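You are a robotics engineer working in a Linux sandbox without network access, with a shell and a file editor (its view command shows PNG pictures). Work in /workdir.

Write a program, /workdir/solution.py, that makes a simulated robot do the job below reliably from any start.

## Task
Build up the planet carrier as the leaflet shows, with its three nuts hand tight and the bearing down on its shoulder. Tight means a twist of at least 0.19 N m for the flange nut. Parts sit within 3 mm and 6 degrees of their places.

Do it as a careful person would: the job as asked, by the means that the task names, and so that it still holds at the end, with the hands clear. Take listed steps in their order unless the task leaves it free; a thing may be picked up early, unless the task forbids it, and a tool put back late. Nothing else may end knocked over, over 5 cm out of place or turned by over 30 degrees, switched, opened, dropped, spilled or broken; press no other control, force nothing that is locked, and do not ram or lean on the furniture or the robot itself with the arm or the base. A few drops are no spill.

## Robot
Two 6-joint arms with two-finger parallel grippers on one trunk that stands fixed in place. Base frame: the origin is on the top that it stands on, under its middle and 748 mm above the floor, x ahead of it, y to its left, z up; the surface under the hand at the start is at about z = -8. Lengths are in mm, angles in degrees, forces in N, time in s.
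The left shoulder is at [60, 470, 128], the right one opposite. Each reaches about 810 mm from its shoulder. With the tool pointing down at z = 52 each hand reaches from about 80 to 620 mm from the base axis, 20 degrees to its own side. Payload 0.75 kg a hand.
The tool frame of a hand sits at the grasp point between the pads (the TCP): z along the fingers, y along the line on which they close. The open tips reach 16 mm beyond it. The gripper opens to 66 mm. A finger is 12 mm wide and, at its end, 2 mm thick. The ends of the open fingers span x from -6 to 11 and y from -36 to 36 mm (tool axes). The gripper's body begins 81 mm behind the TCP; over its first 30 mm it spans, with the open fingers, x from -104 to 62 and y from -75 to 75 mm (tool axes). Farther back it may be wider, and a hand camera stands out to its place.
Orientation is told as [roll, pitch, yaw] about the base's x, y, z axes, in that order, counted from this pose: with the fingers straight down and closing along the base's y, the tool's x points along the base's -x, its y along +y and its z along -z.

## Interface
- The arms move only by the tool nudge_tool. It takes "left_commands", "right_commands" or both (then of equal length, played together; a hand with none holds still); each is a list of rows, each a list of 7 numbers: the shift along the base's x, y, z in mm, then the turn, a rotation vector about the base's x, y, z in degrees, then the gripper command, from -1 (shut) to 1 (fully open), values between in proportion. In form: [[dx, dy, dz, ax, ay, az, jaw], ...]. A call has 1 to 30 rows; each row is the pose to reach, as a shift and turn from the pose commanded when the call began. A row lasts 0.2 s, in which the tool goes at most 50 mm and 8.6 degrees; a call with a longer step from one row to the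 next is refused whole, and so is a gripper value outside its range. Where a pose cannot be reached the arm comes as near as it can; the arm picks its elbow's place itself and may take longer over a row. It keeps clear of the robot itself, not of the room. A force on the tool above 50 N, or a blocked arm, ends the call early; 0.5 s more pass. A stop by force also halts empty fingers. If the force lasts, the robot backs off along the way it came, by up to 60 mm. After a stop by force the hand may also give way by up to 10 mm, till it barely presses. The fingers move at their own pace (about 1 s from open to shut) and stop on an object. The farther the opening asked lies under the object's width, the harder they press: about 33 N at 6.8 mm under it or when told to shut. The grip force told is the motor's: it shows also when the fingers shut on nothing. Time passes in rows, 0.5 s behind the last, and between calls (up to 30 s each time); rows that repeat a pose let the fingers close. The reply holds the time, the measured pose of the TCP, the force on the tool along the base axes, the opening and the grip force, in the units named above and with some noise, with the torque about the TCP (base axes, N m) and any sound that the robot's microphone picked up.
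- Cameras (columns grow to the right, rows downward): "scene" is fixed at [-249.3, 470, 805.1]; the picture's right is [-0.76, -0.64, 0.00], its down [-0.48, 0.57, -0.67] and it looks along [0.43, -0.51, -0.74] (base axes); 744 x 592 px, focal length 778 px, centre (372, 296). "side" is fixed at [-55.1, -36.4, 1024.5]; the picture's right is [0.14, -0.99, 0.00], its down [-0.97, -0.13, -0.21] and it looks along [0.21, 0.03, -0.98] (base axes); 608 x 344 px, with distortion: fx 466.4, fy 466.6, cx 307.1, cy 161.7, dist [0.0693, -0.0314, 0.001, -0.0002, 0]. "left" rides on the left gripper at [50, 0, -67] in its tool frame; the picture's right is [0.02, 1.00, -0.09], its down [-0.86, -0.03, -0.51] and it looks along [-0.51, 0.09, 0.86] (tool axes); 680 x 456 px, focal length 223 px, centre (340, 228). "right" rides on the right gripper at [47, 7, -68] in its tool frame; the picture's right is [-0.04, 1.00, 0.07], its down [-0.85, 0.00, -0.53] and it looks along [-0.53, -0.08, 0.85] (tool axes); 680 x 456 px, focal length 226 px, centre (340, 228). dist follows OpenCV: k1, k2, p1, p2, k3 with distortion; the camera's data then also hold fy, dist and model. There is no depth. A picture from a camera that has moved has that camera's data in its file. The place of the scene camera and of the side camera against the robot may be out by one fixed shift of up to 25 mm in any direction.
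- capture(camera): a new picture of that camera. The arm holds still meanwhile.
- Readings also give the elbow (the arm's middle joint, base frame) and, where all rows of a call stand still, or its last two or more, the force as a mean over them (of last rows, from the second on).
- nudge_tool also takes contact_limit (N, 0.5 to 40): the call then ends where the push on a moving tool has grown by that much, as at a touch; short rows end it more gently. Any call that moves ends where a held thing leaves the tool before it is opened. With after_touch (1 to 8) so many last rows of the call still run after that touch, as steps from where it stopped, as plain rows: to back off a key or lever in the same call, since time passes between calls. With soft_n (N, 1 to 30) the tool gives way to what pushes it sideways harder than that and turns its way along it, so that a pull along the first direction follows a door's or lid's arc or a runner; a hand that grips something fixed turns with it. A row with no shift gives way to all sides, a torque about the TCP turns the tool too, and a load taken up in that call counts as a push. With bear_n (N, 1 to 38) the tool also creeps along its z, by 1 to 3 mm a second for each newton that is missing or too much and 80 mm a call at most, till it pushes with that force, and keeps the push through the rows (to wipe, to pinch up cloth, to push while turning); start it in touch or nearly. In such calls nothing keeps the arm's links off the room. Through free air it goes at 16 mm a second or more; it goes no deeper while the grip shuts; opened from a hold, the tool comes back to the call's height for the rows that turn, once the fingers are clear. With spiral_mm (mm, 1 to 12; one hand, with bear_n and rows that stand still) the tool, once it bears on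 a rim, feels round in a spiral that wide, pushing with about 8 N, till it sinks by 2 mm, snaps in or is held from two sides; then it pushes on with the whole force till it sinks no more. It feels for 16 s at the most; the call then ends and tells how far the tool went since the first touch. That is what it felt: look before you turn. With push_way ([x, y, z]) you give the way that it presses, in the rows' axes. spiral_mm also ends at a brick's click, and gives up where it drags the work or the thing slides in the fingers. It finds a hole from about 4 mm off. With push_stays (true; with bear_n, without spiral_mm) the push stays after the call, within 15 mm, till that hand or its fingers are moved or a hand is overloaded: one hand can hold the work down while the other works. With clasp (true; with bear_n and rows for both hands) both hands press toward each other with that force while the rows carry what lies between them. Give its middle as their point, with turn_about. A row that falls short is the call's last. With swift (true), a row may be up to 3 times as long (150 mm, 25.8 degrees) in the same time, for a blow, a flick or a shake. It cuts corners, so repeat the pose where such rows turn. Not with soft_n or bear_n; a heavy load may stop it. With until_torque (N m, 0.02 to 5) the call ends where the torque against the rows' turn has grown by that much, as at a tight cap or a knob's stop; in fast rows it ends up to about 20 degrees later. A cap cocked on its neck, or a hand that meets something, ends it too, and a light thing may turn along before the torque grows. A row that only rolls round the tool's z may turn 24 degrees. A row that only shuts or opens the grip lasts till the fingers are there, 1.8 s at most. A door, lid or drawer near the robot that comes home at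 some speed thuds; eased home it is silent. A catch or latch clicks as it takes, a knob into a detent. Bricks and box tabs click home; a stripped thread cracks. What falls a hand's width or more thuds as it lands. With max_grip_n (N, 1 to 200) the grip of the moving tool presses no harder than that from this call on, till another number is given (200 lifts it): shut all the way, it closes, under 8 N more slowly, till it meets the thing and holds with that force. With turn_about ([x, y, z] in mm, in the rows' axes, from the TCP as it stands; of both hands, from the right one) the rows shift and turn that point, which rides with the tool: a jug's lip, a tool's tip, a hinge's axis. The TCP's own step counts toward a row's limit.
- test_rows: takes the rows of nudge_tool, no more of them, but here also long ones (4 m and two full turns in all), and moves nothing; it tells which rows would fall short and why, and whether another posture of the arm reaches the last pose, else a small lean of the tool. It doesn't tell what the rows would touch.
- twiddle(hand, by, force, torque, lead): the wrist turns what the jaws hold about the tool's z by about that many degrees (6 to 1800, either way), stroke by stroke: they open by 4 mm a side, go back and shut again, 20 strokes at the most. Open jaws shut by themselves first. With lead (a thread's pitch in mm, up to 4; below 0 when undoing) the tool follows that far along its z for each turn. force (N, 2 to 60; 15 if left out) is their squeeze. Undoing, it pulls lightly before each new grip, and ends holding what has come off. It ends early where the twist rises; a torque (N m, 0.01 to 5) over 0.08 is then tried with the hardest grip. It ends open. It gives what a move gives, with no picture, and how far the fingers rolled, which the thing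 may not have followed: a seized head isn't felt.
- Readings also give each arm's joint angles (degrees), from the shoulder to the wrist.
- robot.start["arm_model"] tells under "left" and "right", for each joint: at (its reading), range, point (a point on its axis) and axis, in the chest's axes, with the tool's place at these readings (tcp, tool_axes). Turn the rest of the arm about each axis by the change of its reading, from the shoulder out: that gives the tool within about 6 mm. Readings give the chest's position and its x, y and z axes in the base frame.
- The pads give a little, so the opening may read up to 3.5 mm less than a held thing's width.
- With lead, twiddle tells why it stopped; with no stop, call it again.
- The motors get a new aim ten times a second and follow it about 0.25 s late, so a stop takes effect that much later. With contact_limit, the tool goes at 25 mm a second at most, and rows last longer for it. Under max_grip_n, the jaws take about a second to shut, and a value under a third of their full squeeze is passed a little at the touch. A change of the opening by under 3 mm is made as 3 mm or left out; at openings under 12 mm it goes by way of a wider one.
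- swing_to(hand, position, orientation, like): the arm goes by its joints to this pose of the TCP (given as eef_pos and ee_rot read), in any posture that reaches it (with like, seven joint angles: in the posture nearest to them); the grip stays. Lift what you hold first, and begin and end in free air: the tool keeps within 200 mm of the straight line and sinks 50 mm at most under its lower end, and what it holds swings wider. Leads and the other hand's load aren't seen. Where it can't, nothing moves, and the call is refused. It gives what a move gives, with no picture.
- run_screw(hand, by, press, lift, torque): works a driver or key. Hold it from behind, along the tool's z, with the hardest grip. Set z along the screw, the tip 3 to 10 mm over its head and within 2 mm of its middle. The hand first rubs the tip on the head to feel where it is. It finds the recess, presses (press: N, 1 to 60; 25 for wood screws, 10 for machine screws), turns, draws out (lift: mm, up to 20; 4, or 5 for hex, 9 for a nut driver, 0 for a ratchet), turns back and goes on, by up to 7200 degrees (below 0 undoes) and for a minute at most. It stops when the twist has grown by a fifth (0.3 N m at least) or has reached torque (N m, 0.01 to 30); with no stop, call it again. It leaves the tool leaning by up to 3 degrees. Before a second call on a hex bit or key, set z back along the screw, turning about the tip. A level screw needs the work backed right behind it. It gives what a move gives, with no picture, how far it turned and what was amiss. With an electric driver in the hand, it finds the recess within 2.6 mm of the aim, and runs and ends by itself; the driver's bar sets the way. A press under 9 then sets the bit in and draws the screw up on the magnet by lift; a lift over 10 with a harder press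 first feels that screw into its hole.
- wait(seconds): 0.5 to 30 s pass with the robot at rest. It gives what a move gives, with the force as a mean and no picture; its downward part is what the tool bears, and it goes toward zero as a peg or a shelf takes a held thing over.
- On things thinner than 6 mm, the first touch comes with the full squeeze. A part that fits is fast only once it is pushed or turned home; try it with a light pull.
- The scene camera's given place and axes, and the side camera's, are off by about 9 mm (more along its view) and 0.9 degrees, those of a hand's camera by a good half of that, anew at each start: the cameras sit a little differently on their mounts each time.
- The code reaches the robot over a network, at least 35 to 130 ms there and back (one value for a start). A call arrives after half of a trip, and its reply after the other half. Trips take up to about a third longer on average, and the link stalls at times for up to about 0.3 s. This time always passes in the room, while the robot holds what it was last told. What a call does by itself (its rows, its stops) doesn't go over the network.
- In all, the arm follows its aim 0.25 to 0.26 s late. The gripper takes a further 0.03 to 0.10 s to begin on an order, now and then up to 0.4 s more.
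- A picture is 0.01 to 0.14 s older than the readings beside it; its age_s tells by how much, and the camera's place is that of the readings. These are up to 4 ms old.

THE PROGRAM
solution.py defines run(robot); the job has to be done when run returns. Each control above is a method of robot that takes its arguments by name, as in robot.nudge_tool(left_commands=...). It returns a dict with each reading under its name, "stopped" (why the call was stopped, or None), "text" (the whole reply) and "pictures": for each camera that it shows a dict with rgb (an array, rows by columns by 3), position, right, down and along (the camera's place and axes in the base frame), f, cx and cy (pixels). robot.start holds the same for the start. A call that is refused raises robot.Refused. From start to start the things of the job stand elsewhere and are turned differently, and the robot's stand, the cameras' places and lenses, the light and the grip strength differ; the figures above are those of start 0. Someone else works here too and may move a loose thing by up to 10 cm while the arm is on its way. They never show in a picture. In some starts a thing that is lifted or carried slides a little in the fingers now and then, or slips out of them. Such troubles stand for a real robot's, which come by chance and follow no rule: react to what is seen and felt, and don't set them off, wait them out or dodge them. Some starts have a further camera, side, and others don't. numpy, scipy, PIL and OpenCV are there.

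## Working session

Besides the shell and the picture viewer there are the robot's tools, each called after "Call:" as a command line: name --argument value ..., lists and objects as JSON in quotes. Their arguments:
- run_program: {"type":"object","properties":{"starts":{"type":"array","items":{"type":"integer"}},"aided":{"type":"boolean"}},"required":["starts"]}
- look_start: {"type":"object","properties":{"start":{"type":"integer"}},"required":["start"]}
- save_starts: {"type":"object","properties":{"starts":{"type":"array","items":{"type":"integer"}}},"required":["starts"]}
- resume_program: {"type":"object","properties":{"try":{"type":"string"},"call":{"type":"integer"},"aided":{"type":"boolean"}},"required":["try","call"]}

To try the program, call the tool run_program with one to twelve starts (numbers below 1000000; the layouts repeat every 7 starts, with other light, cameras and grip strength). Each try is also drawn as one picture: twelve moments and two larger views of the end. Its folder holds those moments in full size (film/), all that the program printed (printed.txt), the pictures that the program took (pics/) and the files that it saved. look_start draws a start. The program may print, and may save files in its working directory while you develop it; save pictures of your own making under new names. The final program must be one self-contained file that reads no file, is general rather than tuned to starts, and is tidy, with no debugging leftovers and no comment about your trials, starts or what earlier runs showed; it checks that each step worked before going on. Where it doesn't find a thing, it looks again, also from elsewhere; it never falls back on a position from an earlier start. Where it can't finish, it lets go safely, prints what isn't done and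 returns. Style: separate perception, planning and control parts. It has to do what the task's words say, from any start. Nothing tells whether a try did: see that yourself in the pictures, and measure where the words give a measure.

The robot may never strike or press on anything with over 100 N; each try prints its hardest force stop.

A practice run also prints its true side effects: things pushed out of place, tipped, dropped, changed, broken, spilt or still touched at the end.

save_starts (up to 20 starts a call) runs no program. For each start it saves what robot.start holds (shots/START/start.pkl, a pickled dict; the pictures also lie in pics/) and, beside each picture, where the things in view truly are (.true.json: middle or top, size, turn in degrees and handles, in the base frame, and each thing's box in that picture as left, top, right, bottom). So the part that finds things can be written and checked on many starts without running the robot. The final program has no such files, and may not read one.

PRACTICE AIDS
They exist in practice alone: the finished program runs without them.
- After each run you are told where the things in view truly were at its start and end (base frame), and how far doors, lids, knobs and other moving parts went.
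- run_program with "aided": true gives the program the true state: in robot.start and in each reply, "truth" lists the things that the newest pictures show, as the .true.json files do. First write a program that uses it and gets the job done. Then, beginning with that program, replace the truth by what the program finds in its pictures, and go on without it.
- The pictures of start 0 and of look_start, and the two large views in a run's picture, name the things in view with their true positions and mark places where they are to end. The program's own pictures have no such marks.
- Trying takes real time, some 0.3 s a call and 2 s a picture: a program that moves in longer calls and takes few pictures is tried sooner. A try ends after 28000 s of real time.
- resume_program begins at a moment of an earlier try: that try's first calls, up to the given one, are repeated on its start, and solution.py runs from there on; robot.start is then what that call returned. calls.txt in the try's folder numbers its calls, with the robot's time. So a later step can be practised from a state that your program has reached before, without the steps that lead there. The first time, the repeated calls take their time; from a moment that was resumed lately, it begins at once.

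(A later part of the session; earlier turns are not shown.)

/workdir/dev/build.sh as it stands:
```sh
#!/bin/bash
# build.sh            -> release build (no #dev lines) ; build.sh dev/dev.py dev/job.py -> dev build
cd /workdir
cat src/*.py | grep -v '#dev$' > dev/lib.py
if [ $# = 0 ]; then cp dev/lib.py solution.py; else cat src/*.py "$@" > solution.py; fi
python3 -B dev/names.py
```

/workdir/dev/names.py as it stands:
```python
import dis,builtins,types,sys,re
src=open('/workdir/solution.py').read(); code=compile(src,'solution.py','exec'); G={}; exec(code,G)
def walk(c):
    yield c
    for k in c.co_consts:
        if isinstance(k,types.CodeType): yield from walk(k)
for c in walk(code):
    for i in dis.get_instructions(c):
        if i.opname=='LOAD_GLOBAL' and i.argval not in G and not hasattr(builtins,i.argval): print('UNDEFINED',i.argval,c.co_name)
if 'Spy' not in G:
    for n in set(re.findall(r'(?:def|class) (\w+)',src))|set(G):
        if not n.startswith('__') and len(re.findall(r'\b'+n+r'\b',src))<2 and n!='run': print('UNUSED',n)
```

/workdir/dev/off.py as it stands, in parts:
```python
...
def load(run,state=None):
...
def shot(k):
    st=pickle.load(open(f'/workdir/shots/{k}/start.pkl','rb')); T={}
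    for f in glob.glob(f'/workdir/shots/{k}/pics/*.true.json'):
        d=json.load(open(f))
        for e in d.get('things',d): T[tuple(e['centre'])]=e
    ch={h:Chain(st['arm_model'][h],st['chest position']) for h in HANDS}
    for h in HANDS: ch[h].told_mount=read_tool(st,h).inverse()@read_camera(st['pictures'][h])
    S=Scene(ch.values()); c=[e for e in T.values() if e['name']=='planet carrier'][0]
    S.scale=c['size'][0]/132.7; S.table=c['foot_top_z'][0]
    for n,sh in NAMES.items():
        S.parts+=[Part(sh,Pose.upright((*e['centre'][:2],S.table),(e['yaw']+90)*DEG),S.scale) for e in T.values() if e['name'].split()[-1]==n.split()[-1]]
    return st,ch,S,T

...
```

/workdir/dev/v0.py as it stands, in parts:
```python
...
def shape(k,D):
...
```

```bash
cd /workdir && awk '/RIM 544/,/MOUNTED cover/' runs/033_start65/dbg.txt | grep -v "  press" | cut -c1-170 | head -120; grep -h askew runs/033_*/dbg.txt | awk '{d=$3-$2; if (d>0.08) print}' | sort | uniq | head -40; grep -h askew runs/033_*/dbg.txt | wc -l
```

```text
RIM 544 gear 1.6 186 depth 3.1 tilt 13
follow carrier [-0.43 -0.1   0.04] -0.0 0.77 0.77
  askew 0.16 0.2 1.9
on_seat gear 19.91 0.16 0.0
RETRY
hold gear [-0.18 -0.1   2.61] [-0.01  0.03  3.36] 0.06 0.23
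FAILURE 547 the gear has slipped
PUT 549 [234.27 155.55  14.63] [ 60.   9. 113.   2.  60.  -9.]
refresh carrier [-0.06  0.49 -0.34] 3 0.77
scan gear [([234.0, 156.0, 5.0], 0, 47, 0.69), ([224.0, 176.0, 20.0], 90, 116, 0.1), ([239.0, 134.0, 20.0], 90, -84, 0.09), ([266.0, 171.0, 20.0], 90, 121, 0.08)]
  scan 2 took 4 4 3
scan gear [([235.0, 156.0, 5.0], 0, 46, 0.69), ([222.0, 141.0, 19.0], 90, -173, 0.09), ([222.0, 166.0, 20.0], 90, -21, 0.09), ([239.0, 156.0, 20.0], 90, -89, 0.09)]
  scan 3 took 1 1 3
FOUND 588 gear [234.62 156.33   4.91] 0
  truth [-1.6  0.7 -0.9] 0
TAKE 590 left gear [234.61 156.33  -6.19] [ 60.   8. 111.   2.  63. -13.]
follow gear [-0.24  0.54  1.  ] 0.0 0.79 0.79
follow gear [ 0.05 -0.11 -0.11] -0.0 0.73 0.73
shut [-0.26  0.3  -1.23] -0.5790084973495624
follow gear [-0.5  -0.11 -0.38] -0.1 0.64 0.64
hold gear [ 0.05 -0.1   0.2 ] [0.02 0.   0.12] 0.7 0.71
follow carrier [ 0.37 -0.47  0.43] -0.1 0.79 0.79
hold gear [ 0.14 -0.03 -0.12] [ 0.02 -0.    0.07] 0.71 0.71
follow carrier [-0.09  0.15 -0.45] 0.1 0.78 0.78
above 627 [-0.05  0.5   0.01] [ 66.  39.  65.   2.  78. -14.]
entered [-0.03 -0.21 -2.28] 6.3
pressed 9.9
follow carrier [-0.03 -0.    0.14] -0.1 0.78 0.78
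  askew 0.58 0.71 4.2
on_seat gear 12.11 0.58 0.7
follow carrier [-0.01 -0.09 -0.03] -0.0 0.77 0.77
  askew 0.7 0.77 3.7
on_seat gear 12.0 0.7 0.4
TAMP 11.996139863594685
tamped [ -0.09   1.24 -12.79]
follow carrier [-0.22 -0.13  0.16] 0.0 0.79 0.79
  askew 0.84 0.85 1.9
on_seat gear -0.5 0.84 0.4
MOUNTED gear 662
TAKE 663 left gear [172.18 265.74  -7.11] [ 60. -14. 137.   2.  58.   5.]
follow gear [-0.52  0.33  1.72] 0.1 0.73 0.73
follow gear [-0.32  0.17 -0.3 ] -0.0 0.64 0.64
shut [ 0.36  0.08 -0.59] -0.5790084973495624
follow gear [ 0.3   0.03 -0.19] -0.0 0.61 0.61
hold gear [-0.13 -0.03  0.38] [0.   0.05 0.1 ] 0.7 0.69
follow carrier [0.21 0.17 0.07] -0.1 0.76 0.76
hold gear [ 0.09 -0.04 -0.12] [0.01 0.02 0.06] 0.61 0.61
follow carrier [-0.16  0.03  0.01] -0.0 0.73 0.73
above 701 [ 0.46 -0.16  0.18] [71. 26. 87.  1. 68. 59.]
entered [-0.79 -0.63 -2.13] 6.0
pressed 7.2
RIM 713 gear 1.3 172 depth 7.2 tilt 4
follow carrier [ 0.01  0.14 -0.44] -0.1 0.73 0.73
  askew 0.37 0.69 3.7
on_seat gear 15.79 0.69 3.7
follow carrier [-0.21 -0.19  0.08] -0.1 0.67 0.67
  askew 0.66 0.75 3.1
on_seat gear 16.04 0.66 0.6
TAMP 16.044874629135933
tamped [ -1.38   1.6  -16.92]
follow carrier [ 0.5  -0.14  0.36] 0.1 0.72 0.72
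  askew 0.83 0.82 0.8
on_seat gear 0.96 0.83 0.3
MOUNTED gear 738
TAKE 739 left gear [252.   382.86  -6.87] [ 24. -19. 142.   2.  58. -64.]
follow gear [-0.47  0.9   1.62] 0.1 0.82 0.82
follow gear [ 0.17  0.31 -0.22] 0.0 0.77 0.77
shut [-0.18  0.29 -0.53] -0.9790084973495681
follow gear [-0.39 -0.15 -0.23] 0.1 0.75 0.75
hold gear [-0.42  0.01  1.01] [0.01 0.07 0.09] 0.63 0.65
follow carrier [-0.54 -0.05  0.37] 0.2 0.69 0.69
hold gear [-0.06  0.    0.09] [0.01 0.03 0.02] 0.63 0.63
follow carrier [ 0.03 -0.01  0.06] -0.1 0.67 0.67
above 781 [-0.1   0.53  1.18] [74. 39. 63.  1. 79. 33.]
entered [-0.36  0.31 -2.52] 2.3
pressed 3.6
RIM 793 gear 1.2 183 depth 3.6 tilt 5
follow carrier [-0.03 -0.16 -0.41] 0.1 0.69 0.69
  askew 0.2 0.59 5.1
on_seat gear 19.22 0.59 5.1
follow carrier [0.05 0.07 0.17] -0.0 0.6 0.6
  askew 0.32 0.69 5.0
on_seat gear 19.62 0.69 5.0
WEDGED 797 19.61874444640674 5.040975688181333
follow carrier [ 0.15  0.28 -0.09] -0.1 0.69 0.69
follow carrier [-0.3   0.16 -0.05] 0.2 0.59 0.59
  askew 0.25 0.7 5.7
on_seat gear 19.14 0.7 5.7
TAMP 19.141886044075875
tamped [ -1.24   1.45 -19.79]
follow carrier [ 0.37 -0.09 -0.07] -0.1 0.7 0.7
  askew 0.87 0.86 1.2
on_seat gear 0.75 0.87 0.4
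MOUNTED gear 842
refresh carrier [ 0.18  0.3  -0.1 ] 3 0.77
refresh nut [-0.32  0.11 -0.09] 2 0.88
TAKE 851 right cover [ 206.92 -233.14   -5.41] [ 59.  -8. 128.  -0.  60. -38.]
follow cover [ 0.15 -0.24  0.16] -0.3 0.79 0.79
follow cover [ 0.    0.08 -0.08] 0.1 0.79 0.79
shut [-0.04 -0.65 -1.57] -0.7895042486747812
follow cover [-0.07 -0.12  0.05] 0.1 0.82 0.82
hold cover [-0.38 -0.13  0.01] [ 0.25 -0.7  -0.14] 0.7 0.81
hold cover [-0.03  0.02  0.01] [-0.02  0.05  0.14] 0.81 0.81
above 885 [ 0.15 -0.48  1.58] [71. 30. 72.  0. 79.  0.]
entered [ 0.17 -0.59 -4.43] 0.5999999999999996
pressed 20.5
  askew 0.82 0.82 0.1
on_seat cover 0.72 0.82 0.1
  askew 0.78 0.79 0.1
on_seat cover 0.56 0.78 0.1
MOUNTED cover 904
  askew 0.2 0.59 5.1
  askew 0.25 0.7 5.7
  askew 0.3 0.66 0.3
  askew 0.32 0.69 5.0
  askew 0.37 0.69 3.7
  askew 0.53 0.64 1.2
  askew 0.58 0.71 4.2
  askew 0.6 0.68 1.5
  askew 0.66 0.75 3.1
  askew 0.7 0.78 1.4
  askew 0.72 0.8 1.9
  askew 0.78 0.87 1.0
292
```

```bash
cd /workdir && dev/build.sh; awk 'length>100' solution.py; grep -nE '#dev|\bP\(|draw\(|open\(|truth|pickle' solution.py; grep -n 'print(' solution.py; wc -l solution.py; rm -rf tmp/src_ctx10a; cp -r src tmp/src_ctx10a; cp solution.py tmp/release_b.py; sed -n 1,125p solution.py
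```

```text
2417:        print("The carrier is built up.")
2420:        print("Stopped, because %s. Not mounted: %s." % (reason, left))
2424:        print("The hand could not be taken clear, because %s." % reason)
2424 solution.py
"""Builds up the planet carrier: pins, bushes, gears, cover, bearing and nuts.

The file has these parts: geometry, the parts' shapes, kinematics, perception, planning, control
and the job itself.  Lengths are in mm and angles in radians unless a name says otherwise.
"""
import contextlib
import copy
import functools
import itertools
from typing import NamedTuple

import cv2
import numpy as np

DEG = np.pi / 180
HANDS = ("left", "right")
UP = np.array([0.0, 0.0, 1.0])


class Failure(Exception):
    """A step did not work, but may if it is tried again."""


class NoWay(Failure):
    """An arm can't get to a pose."""


class Stuck(Exception):
    """The job can't be finished."""


# ==================================================================================================
# Geometry
# ==================================================================================================

def rotation(vector):
    return cv2.Rodrigues(np.asarray(vector, float))[0]


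def rotation_vector(matrix):
    return cv2.Rodrigues(np.asarray(matrix, float))[0].ravel()


def unit(vector):
    return vector / np.linalg.norm(vector, axis=-1, keepdims=True)


def heading(angle):
    return np.array([np.cos(angle), np.sin(angle), 0.0])


def azimuth(vector):
    return np.arctan2(vector[1], vector[0])


def wrap(angle, period=2 * np.pi):
    return (angle + period / 2) % period - period / 2


def apart(a, b):
    """Distance as seen from above."""
    return np.linalg.norm((np.asarray(a) - b)[..., :2], axis=-1)


def box_points(xs, ys, zs):
    return np.array(list(itertools.product(xs, ys, zs)), float)


def best_index(values):
    return np.unravel_index(values.argmax(), values.shape)


def swing(axes, pivots, point):
    """Shift of `point` and turn (6 rows) for a unit turn about each axis through its pivot."""
    return np.vstack([np.cross(axes, point - pivots).T, np.transpose(axes)])


def slide(directions):
    """Shift and turn (6 rows) for a unit shift along each direction."""
    return np.vstack([np.transpose(directions), np.zeros((3, len(directions)))])


class Pose:
    """A rigid placement: rotation matrix R and position p."""

    def __init__(self, R, p):
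        self.R = np.array(R, float)
        self.p = np.array(p, float)

    @staticmethod
    def upright(p, yaw=0.0):
        return Pose(rotation(UP * yaw), p)

    def __matmul__(self, other):
        return Pose(self.R @ other.R, self.apply(other.p))

    def apply(self, points):
        return np.asarray(points, float) @ self.R.T + self.p

    def inverse(self):
        return Pose(self.R.T, -self.R.T @ self.p)

    def shifted(self, shift):
        return Pose(self.R, self.p + shift)

    def stepped(self, step):
        """Shifted by step[:3] and turned about its own origin by step[3:]."""
        return Pose(rotation(step[3:]) @ self.R, self.p + step[:3])

    def step_to(self, other):
        return np.r_[other.p - self.p, rotation_vector(other.R @ self.R.T)]

    @property
    def yaw(self):
        return azimuth(self.R[:, 0])

    @property
    def tilt(self):
        return np.arccos(np.clip(self.R[2, 2], -1, 1))


# ==================================================================================================
# Shapes of the parts and of the gripper
# ==================================================================================================
```

```bash
cd /workdir; ls shots | head -30; ls tmp | grep -i leaf
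```

```text
0
1
10
11
12
13
14
15
16
17
18
19
2
21
23
24
25
27
28
29
3
30
31
32
33
34
37
4
44
5
```

```bash
cd /workdir && python3 - <<'E'
import json,glob,cv2,numpy as np
ims=[]
for k in (0,3,12,25):
    best=None
    for f in glob.glob(f'shots/{k}/pics/*.true.json'):
        d=json.load(open(f))
        for e in (d.get('things',d) if isinstance(d,dict) else d):
            if 'leaflet' in e['name'].lower():
                b=e.get('box'); a=(b[2]-b[0])*(b[3]-b[1])
                if 'scene' in f: best=(f,b)
    f,b=best; im=cv2.imread(f.replace('.true.json','.png')); b=[int(v) for v in b]
    c=im[max(b[1],0):b[3],max(b[0],0):b[2]]; s=640/max(c.shape[:2]); c=cv2.resize(c,None,fx=s,fy=s,interpolation=cv2.INTER_CUBIC)
    o=np.zeros((640,640,3),np.uint8); o[:c.shape[0],:c.shape[1]]=c[:640,:640]; ims.append(o)
cv2.imwrite('tmp/leaf10.jpg',np.vstack([np.hstack(ims[:2]),np.hstack(ims[2:])]))
E
```

```text
(no output)
```

View /workdir/tmp/leaf10.jpg

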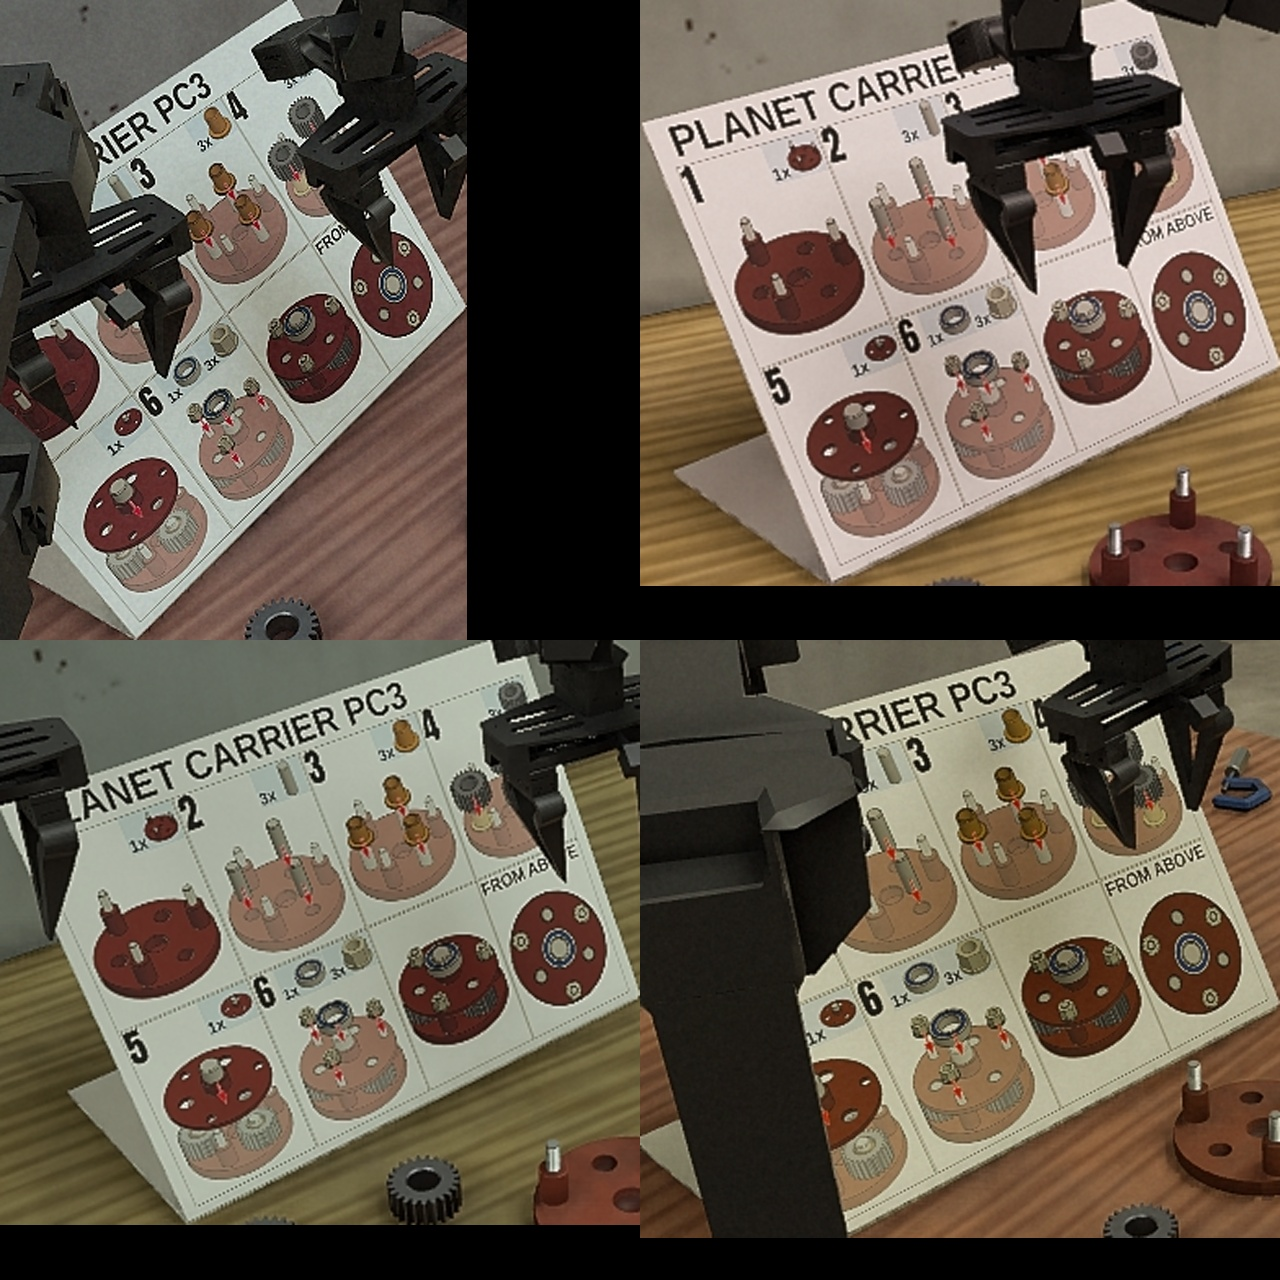

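```bash
cd /workdir && sed -i '1s/cover, bearing and nuts/cover, nuts and bearing/' src/00_head.py && dev/build.sh && cp solution.py tmp/release_b.py && cp src/00_head.py tmp/src_ctx10a/; du -sh runs; for n in 01 02; do rm -rf runs/${n}[0-6]_*/pics runs/${n}[0-6]_*/ov; done; du -sh runs
```

```text
14G	runs
8.1G	runs
```

Call:
run_program --starts '[112,113,114,115,116,117,118,119,120,121,122,123]'

```text
start 112: the program ran to its end; ended at 1673 s after 1328 calls; force stops 0; side effects: none; picture: runs/034_start112/film.png
truly, at the start (base frame, mm): planet pin middle [13.0, 131.0, 15.0], turned -48.0 degrees; flanged bush middle [65.0, 132.0, 6.0], turned -73.0 degrees; planet gear middle [268.0, 180.0, 4.0], turned -90.0 degrees; planet pin middle [25.0, 200.0, 15.0], turned -117.0 degrees; flanged bush middle [164.0, 147.0, 6.0], turned -113.0 degrees; planet gear middle [240.0, 276.0, 4.0], turned -117.0 degrees; planet pin middle [83.0, 243.0, 15.0], turned -98.0 degrees; flanged bush middle [142.0, 235.0, 6.0], turned -108.0 degrees; planet gear middle [272.0, 342.0, 4.0], turned -28.0 degrees; carrier cover middle [206.0, -212.0, 13.0], turned -66.0 degrees; blue-sealed bearing middle [185.0, -370.0, -1.0], turned -119.0 degrees; flange nut middle [17.0, -185.0, -1.0], turned -105.0 degrees; flange nut middle [71.0, -242.0, -1.0], turned -97.0 degrees; flange nut middle [68.0, -292.0, -1.0], turned -85.0 degrees; leaflet middle [485.0, 49.0, 129.0], turned -82.0 degrees; planet carrier middle [183.0, -40.0, 25.0], turned -130.0 degrees
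truly, at the end (base frame, mm): planet pin middle [142.0, -54.0, 18.0], turned 52.0 degrees; flanged bush middle [191.0, 4.0, 21.0], turned -66.0 degrees; planet gear middle [217.0, -68.0, 22.0], turned -117.0 degrees; planet pin middle [217.0, -68.0, 18.0], turned -85.0 degrees; flanged bush middle [217.0, -68.0, 21.0], turned -150.0 degrees; planet gear middle [191.0, 4.0, 22.0], turned -90.0 degrees; planet pin middle [191.0, 4.0, 18.0], turned -80.0 degrees; flanged bush middle [142.0, -54.0, 21.0], turned -106.0 degrees; planet gear middle [142.0, -53.0, 22.0], turned -13.0 degrees; carrier cover middle [183.0, -39.0, 56.0], turned -10.0 degrees; blue-sealed bearing middle [183.0, -39.0, 66.0], turned -79.0 degrees; flange nut middle [236.0, -21.0, 49.0], turned 158.0 degrees; flange nut middle [141.0, -3.0, 49.0], turned -158.0 degrees; flange nut middle [173.0, -94.0, 49.0], turned -85.0 degrees; planet carrier middle [183.0, -39.0, 25.0], turned -130.0 degrees; leaflet middle [485.0, 49.0, 129.0], turned -82.0 degrees
The carrier is built up.

start 113: the program ran to its end; ended at 1932 s after 1613 calls; force stops 0; side effects: none; picture: runs/034_start113/film.png
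truly, at the start (base frame, mm): planet pin middle [77.0, 27.0, 17.0], turned -42.0 degrees; flanged bush middle [149.0, 44.0, 8.0], turned -101.0 degrees; planet gear middle [273.0, 51.0, 7.0], turned -43.0 degrees; planet pin middle [197.0, 217.0, 17.0], turned -94.0 degrees; flanged bush middle [104.0, 110.0, 8.0], turned -68.0 degrees; planet gear middle [281.0, 183.0, 7.0], turned -81.0 degrees; planet pin middle [39.0, 90.0, 17.0], turned -62.0 degrees; flanged bush middle [7.0, 217.0, 8.0], turned -81.0 degrees; planet gear middle [178.0, 269.0, 7.0], turned -17.0 degrees; carrier cover middle [295.0, -251.0, 15.0], turned -59.0 degrees; blue-sealed bearing middle [216.0, -459.0, 2.0], turned -51.0 degrees; flange nut middle [54.0, -96.0, 2.0], turned -101.0 degrees; flange nut middle [33.0, -261.0, 2.0], turned -54.0 degrees; flange nut middle [120.0, -237.0, 2.0], turned -95.0 degrees; leaflet middle [522.0, -101.0, 127.0], turned -92.0 degrees; planet carrier middle [230.0, -57.0, 25.0], turned -105.0 degrees
truly, at the end (base frame, mm): planet pin middle [216.0, -59.0, 18.0], turned -47.0 degrees; flanged bush middle [283.0, -49.0, 21.0], turned -132.0 degrees; planet gear middle [283.0, -49.0, 23.0], turned 160.0 degrees; planet pin middle [283.0, -49.0, 18.0], turned 22.0 degrees; flanged bush middle [241.0, 4.0, 21.0], turned -18.0 degrees; planet gear middle [241.0, 4.0, 23.0], turned -22.0 degrees; planet pin middle [241.0, 4.0, 18.0], turned -166.0 degrees; flanged bush middle [216.0, -59.0, 21.0], turned 148.0 degrees; planet gear middle [216.0, -59.0, 23.0], turned 172.0 degrees; carrier cover middle [247.0, -34.0, 53.0], turned 8.0 degrees; blue-sealed bearing middle [247.0, -34.0, 61.0], turned 9.0 degrees; flange nut middle [254.0, -83.0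, 46.0], turned -127.0 degrees; flange nut middle [201.0, -16.0, 46.0], turned 174.0 degrees; flange nut middle [286.0, -4.0, 46.0], turned 50.0 degrees; planet carrier middle [247.0, -35.0, 25.0], turned -112.0 degrees; leaflet middle [522.0, -101.0, 127.0], turned -92.0 degrees
The carrier is built up.

start 114: the program ran to its end; ended at 1696 s after 1378 calls; force stops 0; side effects: none; picture: runs/034_start114/film.png
truly, at the start (base frame, mm): planet pin middle [41.0, 150.0, 15.0], turned -67.0 degrees; flanged bush middle [128.0, 170.0, 5.0], turned -100.0 degrees; planet gear middle [232.0, 158.0, 4.0], turned -69.0 degrees; planet pin middle [62.0, 198.0, 15.0], turned -106.0 degrees; flanged bush middle [113.0, 236.0, 5.0], turned -108.0 degrees; planet gear middle [170.0, 266.0, 4.0], turned -87.0 degrees; planet pin middle [2.0, 231.0, 15.0], turned -112.0 degrees; flanged bush middle [92.0, 291.0, 5.0], turned -117.0 degrees; planet gear middle [250.0, 384.0, 4.0], turned -37.0 degrees; carrier cover middle [205.0, -234.0, 13.0], turned -73.0 degrees; blue-sealed bearing middle [270.0, -346.0, -1.0], turned -78.0 degrees; flange nut middle [8.0, -83.0, -1.0], turned -34.0 degrees; flange nut middle [24.0, -221.0, -1.0], turned -81.0 degrees; flange nut middle [76.0, -305.0, -1.0], turned -127.0 degrees; planet carrier middle [218.0, -7.0, 24.0], turned -99.0 degrees; leaflet middle [417.0, 145.0, 117.0], turned -72.0 degrees
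truly, at the end (base frame, mm): planet pin middle [207.0, 32.0, 17.0], turned -24.0 degrees; flanged bush middle [262.0, -13.0, 19.0], turned -102.0 degrees; planet gear middle [262.0, -12.0, 21.0], turned -79.0 degrees; planet pin middle [262.0, -13.0, 17.0], turned -95.0 degrees; flanged bush middle [207.0, 32.0, 19.0], turned -47.0 degrees; planet gear middle [207.0, 32.0, 21.0], turned -44.0 degrees; planet pin middle [196.0, -38.0, 17.0], turned -72.0 degrees; flanged bush middle [195.0, -38.0, 19.0], turned -105.0 degrees; planet gear middle [195.0, -38.0, 21.0], turned 9.0 degrees; carrier cover middle [222.0, -6.0, 53.0], turned -99.0 degrees; blue-sealed bearing middle [222.0, -6.0, 61.0], turned 93.0 degrees; flange nut middle [240.0, -55.0, 46.0], turned -67.0 degrees; flange nut middle [254.0, 34.0, 46.0], turned -69.0 degrees; flange nut middle [170.0, 2.0, 46.0], turned 113.0 degrees; leaflet middle [417.0, 145.0, 117.0], turned -72.0 degrees; planet carrier middle [221.0, -6.0, 24.0], turned -99.0 degrees
The carrier is built up.

start 115: the program ran to its end; ended at 1593 s after 1361 calls; force stops 0; side effects: none; picture: runs/034_start115/film.png
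truly, at the start (base frame, mm): planet pin middle [206.0, 202.0, 16.0], turned -106.0 degrees; flanged bush middle [77.0, 130.0, 7.0], turned -111.0 degrees; planet gear middle [242.0, 130.0, 6.0], turned -89.0 degrees; planet pin middle [38.0, 158.0, 16.0], turned -100.0 degrees; flanged bush middle [118.0, 213.0, 7.0], turned -64.0 degrees; planet gear middle [277.0, 230.0, 6.0], turned -96.0 degrees; planet pin middle [87.0, 299.0, 16.0], turned -85.0 degrees; flanged bush middle [315.0, 282.0, 7.0], turned -97.0 degrees; planet gear middle [236.0, 326.0, 6.0], turned -74.0 degrees; carrier cover middle [188.0, -174.0, 14.0], turned -88.0 degrees; blue-sealed bearing middle [209.0, -387.0, 1.0], turned -74.0 degrees; flange nut middle [53.0, -119.0, 2.0], turned -112.0 degrees; flange nut middle [-4.0, -199.0, 2.0], turned -67.0 degrees; flange nut middle [55.0, -308.0, 2.0], turned -83.0 degrees; leaflet middle [462.0, -23.0, 136.0], turned -80.0 degrees; planet carrier middle [201.0, -19.0, 24.0], turned -67.0 degrees
truly, at the end (base frame, mm): planet pin middle [236.0, -7.0, 18.0], turned -119.0 degrees; flanged bush middle [236.0, -7.0, 20.0], turned -120.0 degrees; planet gear middle [235.0, -7.0, 22.0], turned -103.0 degrees; planet pin middle [170.0, 1.0, 18.0], turned -146.0 degrees; flanged bush middle [170.0, 2.0, 20.0], turned -91.0 degrees; planet gear middle [170.0, 2.0, 22.0], turned 8.0 degrees; planet pin middle [195.0, -60.0, 18.0], turned -42.0 degrees; flanged bush middle [195.0, -60.0, 20.0], turned 56.0 degrees; planet gear middle [195.0, -59.0, 22.0], turned -45.0 degrees; carrier cover middle [200.0, -22.0, 51.0], turned -67.0 degrees; blue-sealed bearing middle [200.0, -22.0, 59.0], turned -20.0 degrees; flange nut middle [207.0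, 26.0, 45.0], turned 163.0 degrees; flange nut middle [156.0, -41.0, 45.0], turned 102.0 degrees; flange nut middle [239.0, -51.0, 45.0], turned -138.0 degrees; planet carrier middle [200.0, -22.0, 24.0], turned -67.0 degrees; leaflet middle [462.0, -23.0, 136.0], turned -80.0 degrees
The carrier is built up.

start 116: the program ran to its end; ended at 1712 s after 1353 calls; force stops 0; side effects: none; picture: runs/034_start116/film.png
truly, at the start (base frame, mm): planet pin middle [59.0, 129.0, 11.0], turned -76.0 degrees; flanged bush middle [20.0, 106.0, 3.0], turned -58.0 degrees; planet gear middle [215.0, 135.0, 1.0], turned -67.0 degrees; planet pin middle [66.0, 188.0, 11.0], turned -100.0 degrees; flanged bush middle [166.0, 206.0, 3.0], turned -52.0 degrees; planet gear middle [272.0, 273.0, 1.0], turned -101.0 degrees; planet pin middle [73.0, 260.0, 11.0], turned -92.0 degrees; flanged bush middle [108.0, 300.0, 3.0], turned -80.0 degrees; planet gear middle [180.0, 371.0, 1.0], turned -130.0 degrees; carrier cover middle [207.0, -210.0, 9.0], turned -81.0 degrees; blue-sealed bearing middle [316.0, -318.0, -3.0], turned -51.0 degrees; flange nut middle [132.0, -88.0, -3.0], turned -97.0 degrees; flange nut middle [21.0, -229.0, -3.0], turned -48.0 degrees; flange nut middle [56.0, -206.0, -3.0], turned -44.0 degrees; leaflet middle [457.0, 44.0, 132.0], turned -98.0 degrees; planet carrier middle [223.0, -6.0, 20.0], turned -132.0 degrees
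truly, at the end (base frame, mm): planet pin middle [255.0, -31.0, 13.0], turned -89.0 degrees; flanged bush middle [189.0, -18.0, 16.0], turned -176.0 degrees; planet gear middle [255.0, -31.0, 18.0], turned -113.0 degrees; planet pin middle [233.0, 33.0, 13.0], turned -52.0 degrees; flanged bush middle [255.0, -31.0, 16.0], turned -99.0 degrees; planet gear middle [233.0, 33.0, 18.0], turned -56.0 degrees; planet pin middle [189.0, -18.0, 13.0], turned -85.0 degrees; flanged bush middle [233.0, 34.0, 16.0], turned -52.0 degrees; planet gear middle [189.0, -18.0, 18.0], turned -167.0 degrees; carrier cover middle [226.0, -5.0, 48.0], turned -11.0 degrees; blue-sealed bearing middle [226.0, -4.0, 56.0], turned -156.0 degrees; flange nut middle [273.0, 11.0, 41.0], turned 31.0 degrees; flange nut middle [216.0, -54.0, 41.0], turned 94.0 degrees; flange nut middle [188.0, 28.0, 41.0], turned 155.0 degrees; planet carrier middle [226.0, -5.0, 20.0], turned -131.0 degrees; leaflet middle [457.0, 44.0, 132.0], turned -98.0 degrees
The carrier is built up.

start 117: the program ran to its end; ended at 1621 s after 1351 calls; force stops 0; side effects: none; picture: runs/034_start117/film.png
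truly, at the start (base frame, mm): planet pin middle [74.0, 164.0, 16.0], turned -116.0 degrees; flanged bush middle [226.0, 139.0, 6.0], turned -114.0 degrees; planet gear middle [300.0, 132.0, 5.0], turned -80.0 degrees; planet pin middle [74.0, 220.0, 16.0], turned -96.0 degrees; flanged bush middle [0.0, 213.0, 6.0], turned -68.0 degrees; planet gear middle [299.0, 252.0, 5.0], turned -86.0 degrees; planet pin middle [177.0, 230.0, 16.0], turned -98.0 degrees; flanged bush middle [74.0, 314.0, 6.0], turned -44.0 degrees; planet gear middle [178.0, 384.0, 5.0], turned -71.0 degrees; carrier cover middle [262.0, -213.0, 14.0], turned -49.0 degrees; blue-sealed bearing middle [319.0, -336.0, 0.0], turned -115.0 degrees; flange nut middle [85.0, -39.0, 0.0], turned -84.0 degrees; flange nut middle [29.0, -179.0, 0.0], turned -86.0 degrees; flange nut middle [40.0, -224.0, 0.0], turned -92.0 degrees; planet carrier middle [213.0, 14.0, 25.0], turned -95.0 degrees; leaflet middle [492.0, 93.0, 126.0], turned -81.0 degrees
truly, at the end (base frame, mm): planet pin middle [196.0, 56.0, 18.0], turned -121.0 degrees; flanged bush middle [257.0, 14.0, 21.0], turned -126.0 degrees; planet gear middle [257.0, 14.0, 23.0], turned -72.0 degrees; planet pin middle [190.0, -18.0, 18.0], turned -62.0 degrees; flanged bush middle [196.0, 56.0, 21.0], turned -98.0 degrees; planet gear middle [196.0, 56.0, 23.0], turned -4.0 degrees; planet pin middle [257.0, 15.0, 18.0], turned -102.0 degrees; flanged bush middle [190.0, -18.0, 21.0], turned -17.0 degrees; planet gear middle [190.0, -18.0, 23.0], turned -72.0 degrees; carrier cover middle [215.0, 18.0, 55.0], turned 26.0 degrees; blue-sealed bearing middle [215.0, 18.0, 64.0], turned 162.0 degrees; flange nut middle [238.0, -31.0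, 48.0], turned -72.0 degrees; flange nut middle [245.0, 63.0, 48.0], turned 50.0 degrees; flange nut middle [160.0, 22.0, 48.0], turned -131.0 degrees; planet carrier middle [214.0, 18.0, 25.0], turned -94.0 degrees; leaflet middle [492.0, 93.0, 126.0], turned -81.0 degrees
The carrier is built up.

start 118: the program ran to its end; ended at 1556 s after 1284 calls; force stops 0; side effects: none; picture: runs/034_start118/film.png
truly, at the start (base frame, mm): planet pin middle [72.0, 182.0, 16.0], turned -97.0 degrees; flanged bush middle [188.0, 120.0, 6.0], turned -78.0 degrees; planet gear middle [270.0, 146.0, 5.0], turned -85.0 degrees; planet pin middle [18.0, 145.0, 16.0], turned -72.0 degrees; flanged bush middle [126.0, 262.0, 6.0], turned -107.0 degrees; planet gear middle [270.0, 254.0, 5.0], turned -109.0 degrees; planet pin middle [93.0, 219.0, 16.0], turned -135.0 degrees; flanged bush middle [112.0, 324.0, 6.0], turned -75.0 degrees; planet gear middle [319.0, 343.0, 5.0], turned -48.0 degrees; carrier cover middle [248.0, -206.0, 14.0], turned -89.0 degrees; blue-sealed bearing middle [191.0, -341.0, 0.0], turned -95.0 degrees; flange nut middle [73.0, -130.0, 1.0], turned -95.0 degrees; flange nut middle [23.0, -129.0, 1.0], turned -123.0 degrees; flange nut middle [23.0, -180.0, 1.0], turned -128.0 degrees; leaflet middle [453.0, 61.0, 135.0], turned -93.0 degrees; planet carrier middle [175.0, -30.0, 24.0], turned -74.0 degrees
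truly, at the end (base frame, mm): planet pin middle [214.0, -17.0, 18.0], turned -83.0 degrees; flanged bush middle [214.0, -17.0, 20.0], turned -82.0 degrees; planet gear middle [214.0, -18.0, 22.0], turned -96.0 degrees; planet pin middle [165.0, -67.0, 18.0], turned -67.0 degrees; flanged bush middle [147.0, 0.0, 20.0], turned -142.0 degrees; planet gear middle [147.0, 1.0, 22.0], turned -45.0 degrees; planet pin middle [147.0, 0.0, 18.0], turned -156.0 degrees; flanged bush middle [165.0, -67.0, 20.0], turned -39.0 degrees; planet gear middle [165.0, -67.0, 22.0], turned 97.0 degrees; carrier cover middle [175.0, -28.0, 53.0], turned -74.0 degrees; blue-sealed bearing middle [175.0, -28.0, 61.0], turned -66.0 degrees; flange nut middle [188.0, 21.0, 46.0], turned -89.0 degrees; flange nut middle [126.0, -42.0, 46.0], turned -145.0 degrees; flange nut middle [212.0, -64.0, 46.0], turned -146.0 degrees; planet carrier middle [175.0, -28.0, 24.0], turned -75.0 degrees; leaflet middle [453.0, 61.0, 135.0], turned -93.0 degrees
The carrier is built up.

start 119: the program ran to its end; ended at 1711 s after 1404 calls; force stops 0; side effects: none; picture: runs/034_start119/film.png
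truly, at the start (base frame, mm): planet pin middle [13.0, 131.0, 15.0], turned -48.0 degrees; flanged bush middle [65.0, 132.0, 6.0], turned -73.0 degrees; planet gear middle [268.0, 180.0, 4.0], turned -90.0 degrees; planet pin middle [25.0, 200.0, 15.0], turned -117.0 degrees; flanged bush middle [164.0, 147.0, 6.0], turned -113.0 degrees; planet gear middle [240.0, 276.0, 4.0], turned -117.0 degrees; planet pin middle [83.0, 243.0, 15.0], turned -98.0 degrees; flanged bush middle [142.0, 235.0, 6.0], turned -108.0 degrees; planet gear middle [272.0, 342.0, 4.0], turned -28.0 degrees; carrier cover middle [206.0, -212.0, 13.0], turned -66.0 degrees; blue-sealed bearing middle [185.0, -370.0, -1.0], turned -119.0 degrees; flange nut middle [17.0, -185.0, -1.0], turned -105.0 degrees; flange nut middle [71.0, -242.0, -1.0], turned -97.0 degrees; flange nut middle [68.0, -292.0, -1.0], turned -85.0 degrees; leaflet middle [485.0, 49.0, 129.0], turned -82.0 degrees; planet carrier middle [183.0, -40.0, 25.0], turned -130.0 degrees
truly, at the end (base frame, mm): planet pin middle [141.0, -53.0, 18.0], turned 53.0 degrees; flanged bush middle [191.0, 5.0, 21.0], turned -60.0 degrees; planet gear middle [216.0, -67.0, 22.0], turned -114.0 degrees; planet pin middle [216.0, -68.0, 18.0], turned -87.0 degrees; flanged bush middle [216.0, -68.0, 21.0], turned -147.0 degrees; planet gear middle [191.0, 5.0, 22.0], turned -90.0 degrees; planet pin middle [191.0, 5.0, 18.0], turned -79.0 degrees; flanged bush middle [142.0, -53.0, 21.0], turned -107.0 degrees; planet gear middle [142.0, -53.0, 22.0], turned -12.0 degrees; carrier cover middle [183.0, -38.0, 56.0], turned -11.0 degrees; blue-sealed bearing middle [183.0, -38.0, 66.0], turned -79.0 degrees; flange nut middle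 [236.0, -20.0, 49.0], turned -86.0 degrees; flange nut middle [141.0, -2.0, 49.0], turned -144.0 degrees; flange nut middle [173.0, -94.0, 49.0], turned -84.0 degrees; planet carrier middle [183.0, -39.0, 25.0], turned -131.0 degrees; leaflet middle [485.0, 49.0, 129.0], turned -82.0 degrees
The carrier is built up.

start 120: the program ran to its end; ended at 1767 s after 1457 calls; force stops 0; side effects: none; picture: runs/034_start120/film.png
truly, at the start (base frame, mm): planet pin middle [77.0, 27.0, 17.0], turned -42.0 degrees; flanged bush middle [149.0, 44.0, 8.0], turned -101.0 degrees; planet gear middle [273.0, 51.0, 7.0], turned -43.0 degrees; planet pin middle [197.0, 217.0, 17.0], turned -94.0 degrees; flanged bush middle [104.0, 110.0, 8.0], turned -68.0 degrees; planet gear middle [281.0, 183.0, 7.0], turned -81.0 degrees; planet pin middle [39.0, 90.0, 17.0], turned -62.0 degrees; flanged bush middle [7.0, 217.0, 8.0], turned -81.0 degrees; planet gear middle [178.0, 269.0, 7.0], turned -17.0 degrees; carrier cover middle [295.0, -251.0, 15.0], turned -59.0 degrees; blue-sealed bearing middle [216.0, -459.0, 2.0], turned -51.0 degrees; flange nut middle [54.0, -96.0, 2.0], turned -101.0 degrees; flange nut middle [33.0, -261.0, 2.0], turned -54.0 degrees; flange nut middle [120.0, -237.0, 2.0], turned -95.0 degrees; leaflet middle [522.0, -101.0, 127.0], turned -92.0 degrees; planet carrier middle [230.0, -57.0, 25.0], turned -105.0 degrees
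truly, at the end (base frame, mm): planet pin middle [202.0, -85.0, 18.0], turned 29.0 degrees; flanged bush middle [267.0, -68.0, 21.0], turned -116.0 degrees; planet gear middle [267.0, -68.0, 23.0], turned 86.0 degrees; planet pin middle [267.0, -68.0, 18.0], turned 30.0 degrees; flanged bush middle [220.0, -20.0, 21.0], turned -1.0 degrees; planet gear middle [220.0, -20.0, 23.0], turned -14.0 degrees; planet pin middle [220.0, -20.0, 18.0], turned -129.0 degrees; flanged bush middle [202.0, -85.0, 21.0], turned 156.0 degrees; planet gear middle [202.0, -85.0, 23.0], turned 178.0 degrees; carrier cover middle [230.0, -57.0, 53.0], turned 15.0 degrees; blue-sealed bearing middle [230.0, -57.0, 61.0], turned 14.0 degrees; flange nut middle [243.0, -105.0, 46.0], turned -121.0 degrees; flange nut middle [183.0, -45.0, 46.0], turned -179.0 degrees; flange nut middle [265.0, -23.0, 46.0], turned 58.0 degrees; planet carrier middle [230.0, -57.0, 25.0], turned -105.0 degrees; leaflet middle [522.0, -101.0, 127.0], turned -92.0 degrees
The carrier is built up.

start 121: the program ran to its end; ended at 1754 s after 1399 calls; force stops 0; side effects: none; picture: runs/034_start121/film.png
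truly, at the start (base frame, mm): planet pin middle [41.0, 150.0, 15.0], turned -67.0 degrees; flanged bush middle [128.0, 170.0, 5.0], turned -100.0 degrees; planet gear middle [232.0, 158.0, 4.0], turned -69.0 degrees; planet pin middle [62.0, 198.0, 15.0], turned -106.0 degrees; flanged bush middle [113.0, 236.0, 5.0], turned -108.0 degrees; planet gear middle [170.0, 266.0, 4.0], turned -87.0 degrees; planet pin middle [2.0, 231.0, 15.0], turned -112.0 degrees; flanged bush middle [92.0, 291.0, 5.0], turned -117.0 degrees; planet gear middle [250.0, 384.0, 4.0], turned -37.0 degrees; carrier cover middle [205.0, -234.0, 13.0], turned -73.0 degrees; blue-sealed bearing middle [271.0, -346.0, -1.0], turned -78.0 degrees; flange nut middle [8.0, -83.0, -1.0], turned -34.0 degrees; flange nut middle [24.0, -221.0, -1.0], turned -81.0 degrees; flange nut middle [76.0, -305.0, -1.0], turned -127.0 degrees; leaflet middle [417.0, 145.0, 117.0], turned -72.0 degrees; planet carrier middle [218.0, -6.0, 24.0], turned -99.0 degrees
truly, at the end (base frame, mm): planet pin middle [207.0, 53.0, 17.0], turned -30.0 degrees; flanged bush middle [258.0, 4.0, 19.0], turned -109.0 degrees; planet gear middle [258.0, 4.0, 21.0], turned -87.0 degrees; planet pin middle [258.0, 4.0, 17.0], turned -101.0 degrees; flanged bush middle [207.0, 54.0, 19.0], turned -53.0 degrees; planet gear middle [207.0, 54.0, 21.0], turned -48.0 degrees; planet pin middle [189.0, -16.0, 17.0], turned -76.0 degrees; flanged bush middle [189.0, -16.0, 19.0], turned -101.0 degrees; planet gear middle [189.0, -15.0, 21.0], turned 4.0 degrees; carrier cover middle [218.0, 14.0, 53.0], turned -104.0 degrees; blue-sealed bearing middle [218.0, 14.0, 61.0], turned 97.0 degrees; flange nut middle [232.0,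 -37.0, 46.0], turned -16.0 degrees; flange nut middle [255.0, 51.0, 46.0], turned -76.0 degrees; flange nut middle [168.0, 27.0, 46.0], turned 104.0 degrees; leaflet middle [417.0, 145.0, 117.0], turned -72.0 degrees; planet carrier middle [218.0, 14.0, 24.0], turned -104.0 degrees
The carrier is built up.

start 122: the program ran to its end; ended at 1661 s after 1346 calls; force stops 0; side effects: none; picture: runs/034_start122/film.png
truly, at the start (base frame, mm): planet pin middle [206.0, 202.0, 16.0], turned -106.0 degrees; flanged bush middle [77.0, 130.0, 7.0], turned -111.0 degrees; planet gear middle [242.0, 130.0, 6.0], turned -89.0 degrees; planet pin middle [38.0, 158.0, 16.0], turned -100.0 degrees; flanged bush middle [118.0, 213.0, 7.0], turned -64.0 degrees; planet gear middle [277.0, 230.0, 6.0], turned -96.0 degrees; planet pin middle [87.0, 299.0, 16.0], turned -85.0 degrees; flanged bush middle [315.0, 282.0, 7.0], turned -97.0 degrees; planet gear middle [236.0, 326.0, 6.0], turned -74.0 degrees; carrier cover middle [188.0, -174.0, 14.0], turned -88.0 degrees; blue-sealed bearing middle [209.0, -387.0, 1.0], turned -74.0 degrees; flange nut middle [53.0, -119.0, 2.0], turned -112.0 degrees; flange nut middle [-4.0, -199.0, 2.0], turned -67.0 degrees; flange nut middle [55.0, -308.0, 2.0], turned -83.0 degrees; leaflet middle [462.0, -23.0, 136.0], turned -80.0 degrees; planet carrier middle [201.0, -19.0, 24.0], turned -67.0 degrees
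truly, at the end (base frame, mm): planet pin middle [237.0, -5.0, 18.0], turned -120.0 degrees; flanged bush middle [237.0, -5.0, 20.0], turned -112.0 degrees; planet gear middle [237.0, -5.0, 22.0], turned -102.0 degrees; planet pin middle [171.0, 4.0, 18.0], turned -150.0 degrees; flanged bush middle [171.0, 4.0, 20.0], turned -83.0 degrees; planet gear middle [171.0, 4.0, 22.0], turned 8.0 degrees; planet pin middle [197.0, -57.0, 18.0], turned -35.0 degrees; flanged bush middle [197.0, -58.0, 20.0], turned 57.0 degrees; planet gear middle [197.0, -57.0, 22.0], turned -45.0 degrees; carrier cover middle [201.0, -20.0, 51.0], turned -68.0 degrees; blue-sealed bearing middle [201.0, -20.0, 59.0], turned -22.0 degrees; flange nut middle [208.0, 29.0, 45.0], turned 161.0 degrees; flange nut middle [157.0, -38.0, 45.0], turned 100.0 degrees; flange nut middle [240.0, -49.0, 45.0], turned -140.0 degrees; planet carrier middle [201.0, -19.0, 24.0], turned -67.0 degrees; leaflet middle [462.0, -23.0, 136.0], turned -80.0 degrees
The carrier is built up.

start 123: the program ran to its end; ended at 1840 s after 1540 calls; force stops 0; side effects: none; picture: runs/034_start123/film.png
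truly, at the start (base frame, mm): planet pin middle [59.0, 129.0, 11.0], turned -76.0 degrees; flanged bush middle [20.0, 106.0, 3.0], turned -58.0 degrees; planet gear middle [215.0, 135.0, 1.0], turned -67.0 degrees; planet pin middle [66.0, 188.0, 11.0], turned -100.0 degrees; flanged bush middle [166.0, 206.0, 3.0], turned -52.0 degrees; planet gear middle [272.0, 273.0, 1.0], turned -101.0 degrees; planet pin middle [73.0, 260.0, 11.0], turned -92.0 degrees; flanged bush middle [108.0, 300.0, 3.0], turned -80.0 degrees; planet gear middle [180.0, 371.0, 1.0], turned -130.0 degrees; carrier cover middle [207.0, -210.0, 9.0], turned -81.0 degrees; blue-sealed bearing middle [316.0, -318.0, -3.0], turned -51.0 degrees; flange nut middle [132.0, -88.0, -3.0], turned -97.0 degrees; flange nut middle [21.0, -229.0, -3.0], turned -48.0 degrees; flange nut middle [56.0, -206.0, -3.0], turned -44.0 degrees; leaflet middle [457.0, 44.0, 132.0], turned -98.0 degrees; planet carrier middle [223.0, -6.0, 20.0], turned -132.0 degrees
truly, at the end (base frame, mm): planet pin middle [258.0, -51.0, 13.0], turned -90.0 degrees; flanged bush middle [192.0, -32.0, 16.0], turned 179.0 degrees; planet gear middle [257.0, -51.0, 18.0], turned -122.0 degrees; planet pin middle [242.0, 15.0, 13.0], turned -57.0 degrees; flanged bush middle [257.0, -51.0, 16.0], turned -101.0 degrees; planet gear middle [242.0, 15.0, 18.0], turned -59.0 degrees; planet pin middle [192.0, -32.0, 13.0], turned -80.0 degrees; flanged bush middle [241.0, 15.0, 16.0], turned -55.0 degrees; planet gear middle [192.0, -32.0, 18.0], turned -173.0 degrees; carrier cover middle [231.0, -22.0, 48.0], turned -16.0 degrees; blue-sealed bearing middle [231.0, -23.0, 56.0], turned -159.0 degrees; flange nut middle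 [279.0, -11.0, 41.0], turned -32.0 degrees; flange nut middle [217.0, -71.0, 41.0], turned 90.0 degrees; flange nut middle [196.0, 13.0, 41.0], turned 152.0 degrees; planet carrier middle [230.0, -23.0, 20.0], turned -136.0 degrees; leaflet middle [457.0, 44.0, 132.0], turned -98.0 degrees
The carrier is built up.
```

```bash
cd /workdir; cmp solution.py tmp/release_b.py && cmp solution.py runs/034_start113/solution.py && echo same; ls runs/034_start113; sed -n '1,4p;1200,1204p' runs/034_start113/calls.txt | cut -c1-260; for d in runs/034_*; do echo "$d: $(grep -ciE 'stop|left the tool|thud' $d/calls.txt)"; done; cat runs/034_*/calls.txt | sed -E 's/-?[0-9]+(\.[0-9]+)?(e-?[0-9]+)?//g; s/[][, ]+/ /g' | sort | uniq -c | sort -rn | head -30 | cut -c1-220
```

```text
same
calls.txt
film
film.png
pics
printed.txt
solution.py
1 4.1 s nudge_tool
2 4.8 s swing_to
3 8.5 s nudge_tool
4 9.3 s swing_to
1200 1383.5 s nudge_tool
1201 1383.5 s capture
1202 1386.4 s nudge_tool
1203 1388.2 s nudge_tool
1204 1389.5 s nudge_tool
runs/034_start112: 0
runs/034_start113: 0
runs/034_start114: 0
runs/034_start115: 0
runs/034_start116: 0
runs/034_start117: 0
runs/034_start118: 0
runs/034_start119: 0
runs/034_start120: 0
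runs/034_start121: 0
runs/034_start122: 0
runs/034_start123: 0
  14272  s nudge_tool
   2305  s capture
    237  s swing_to
```

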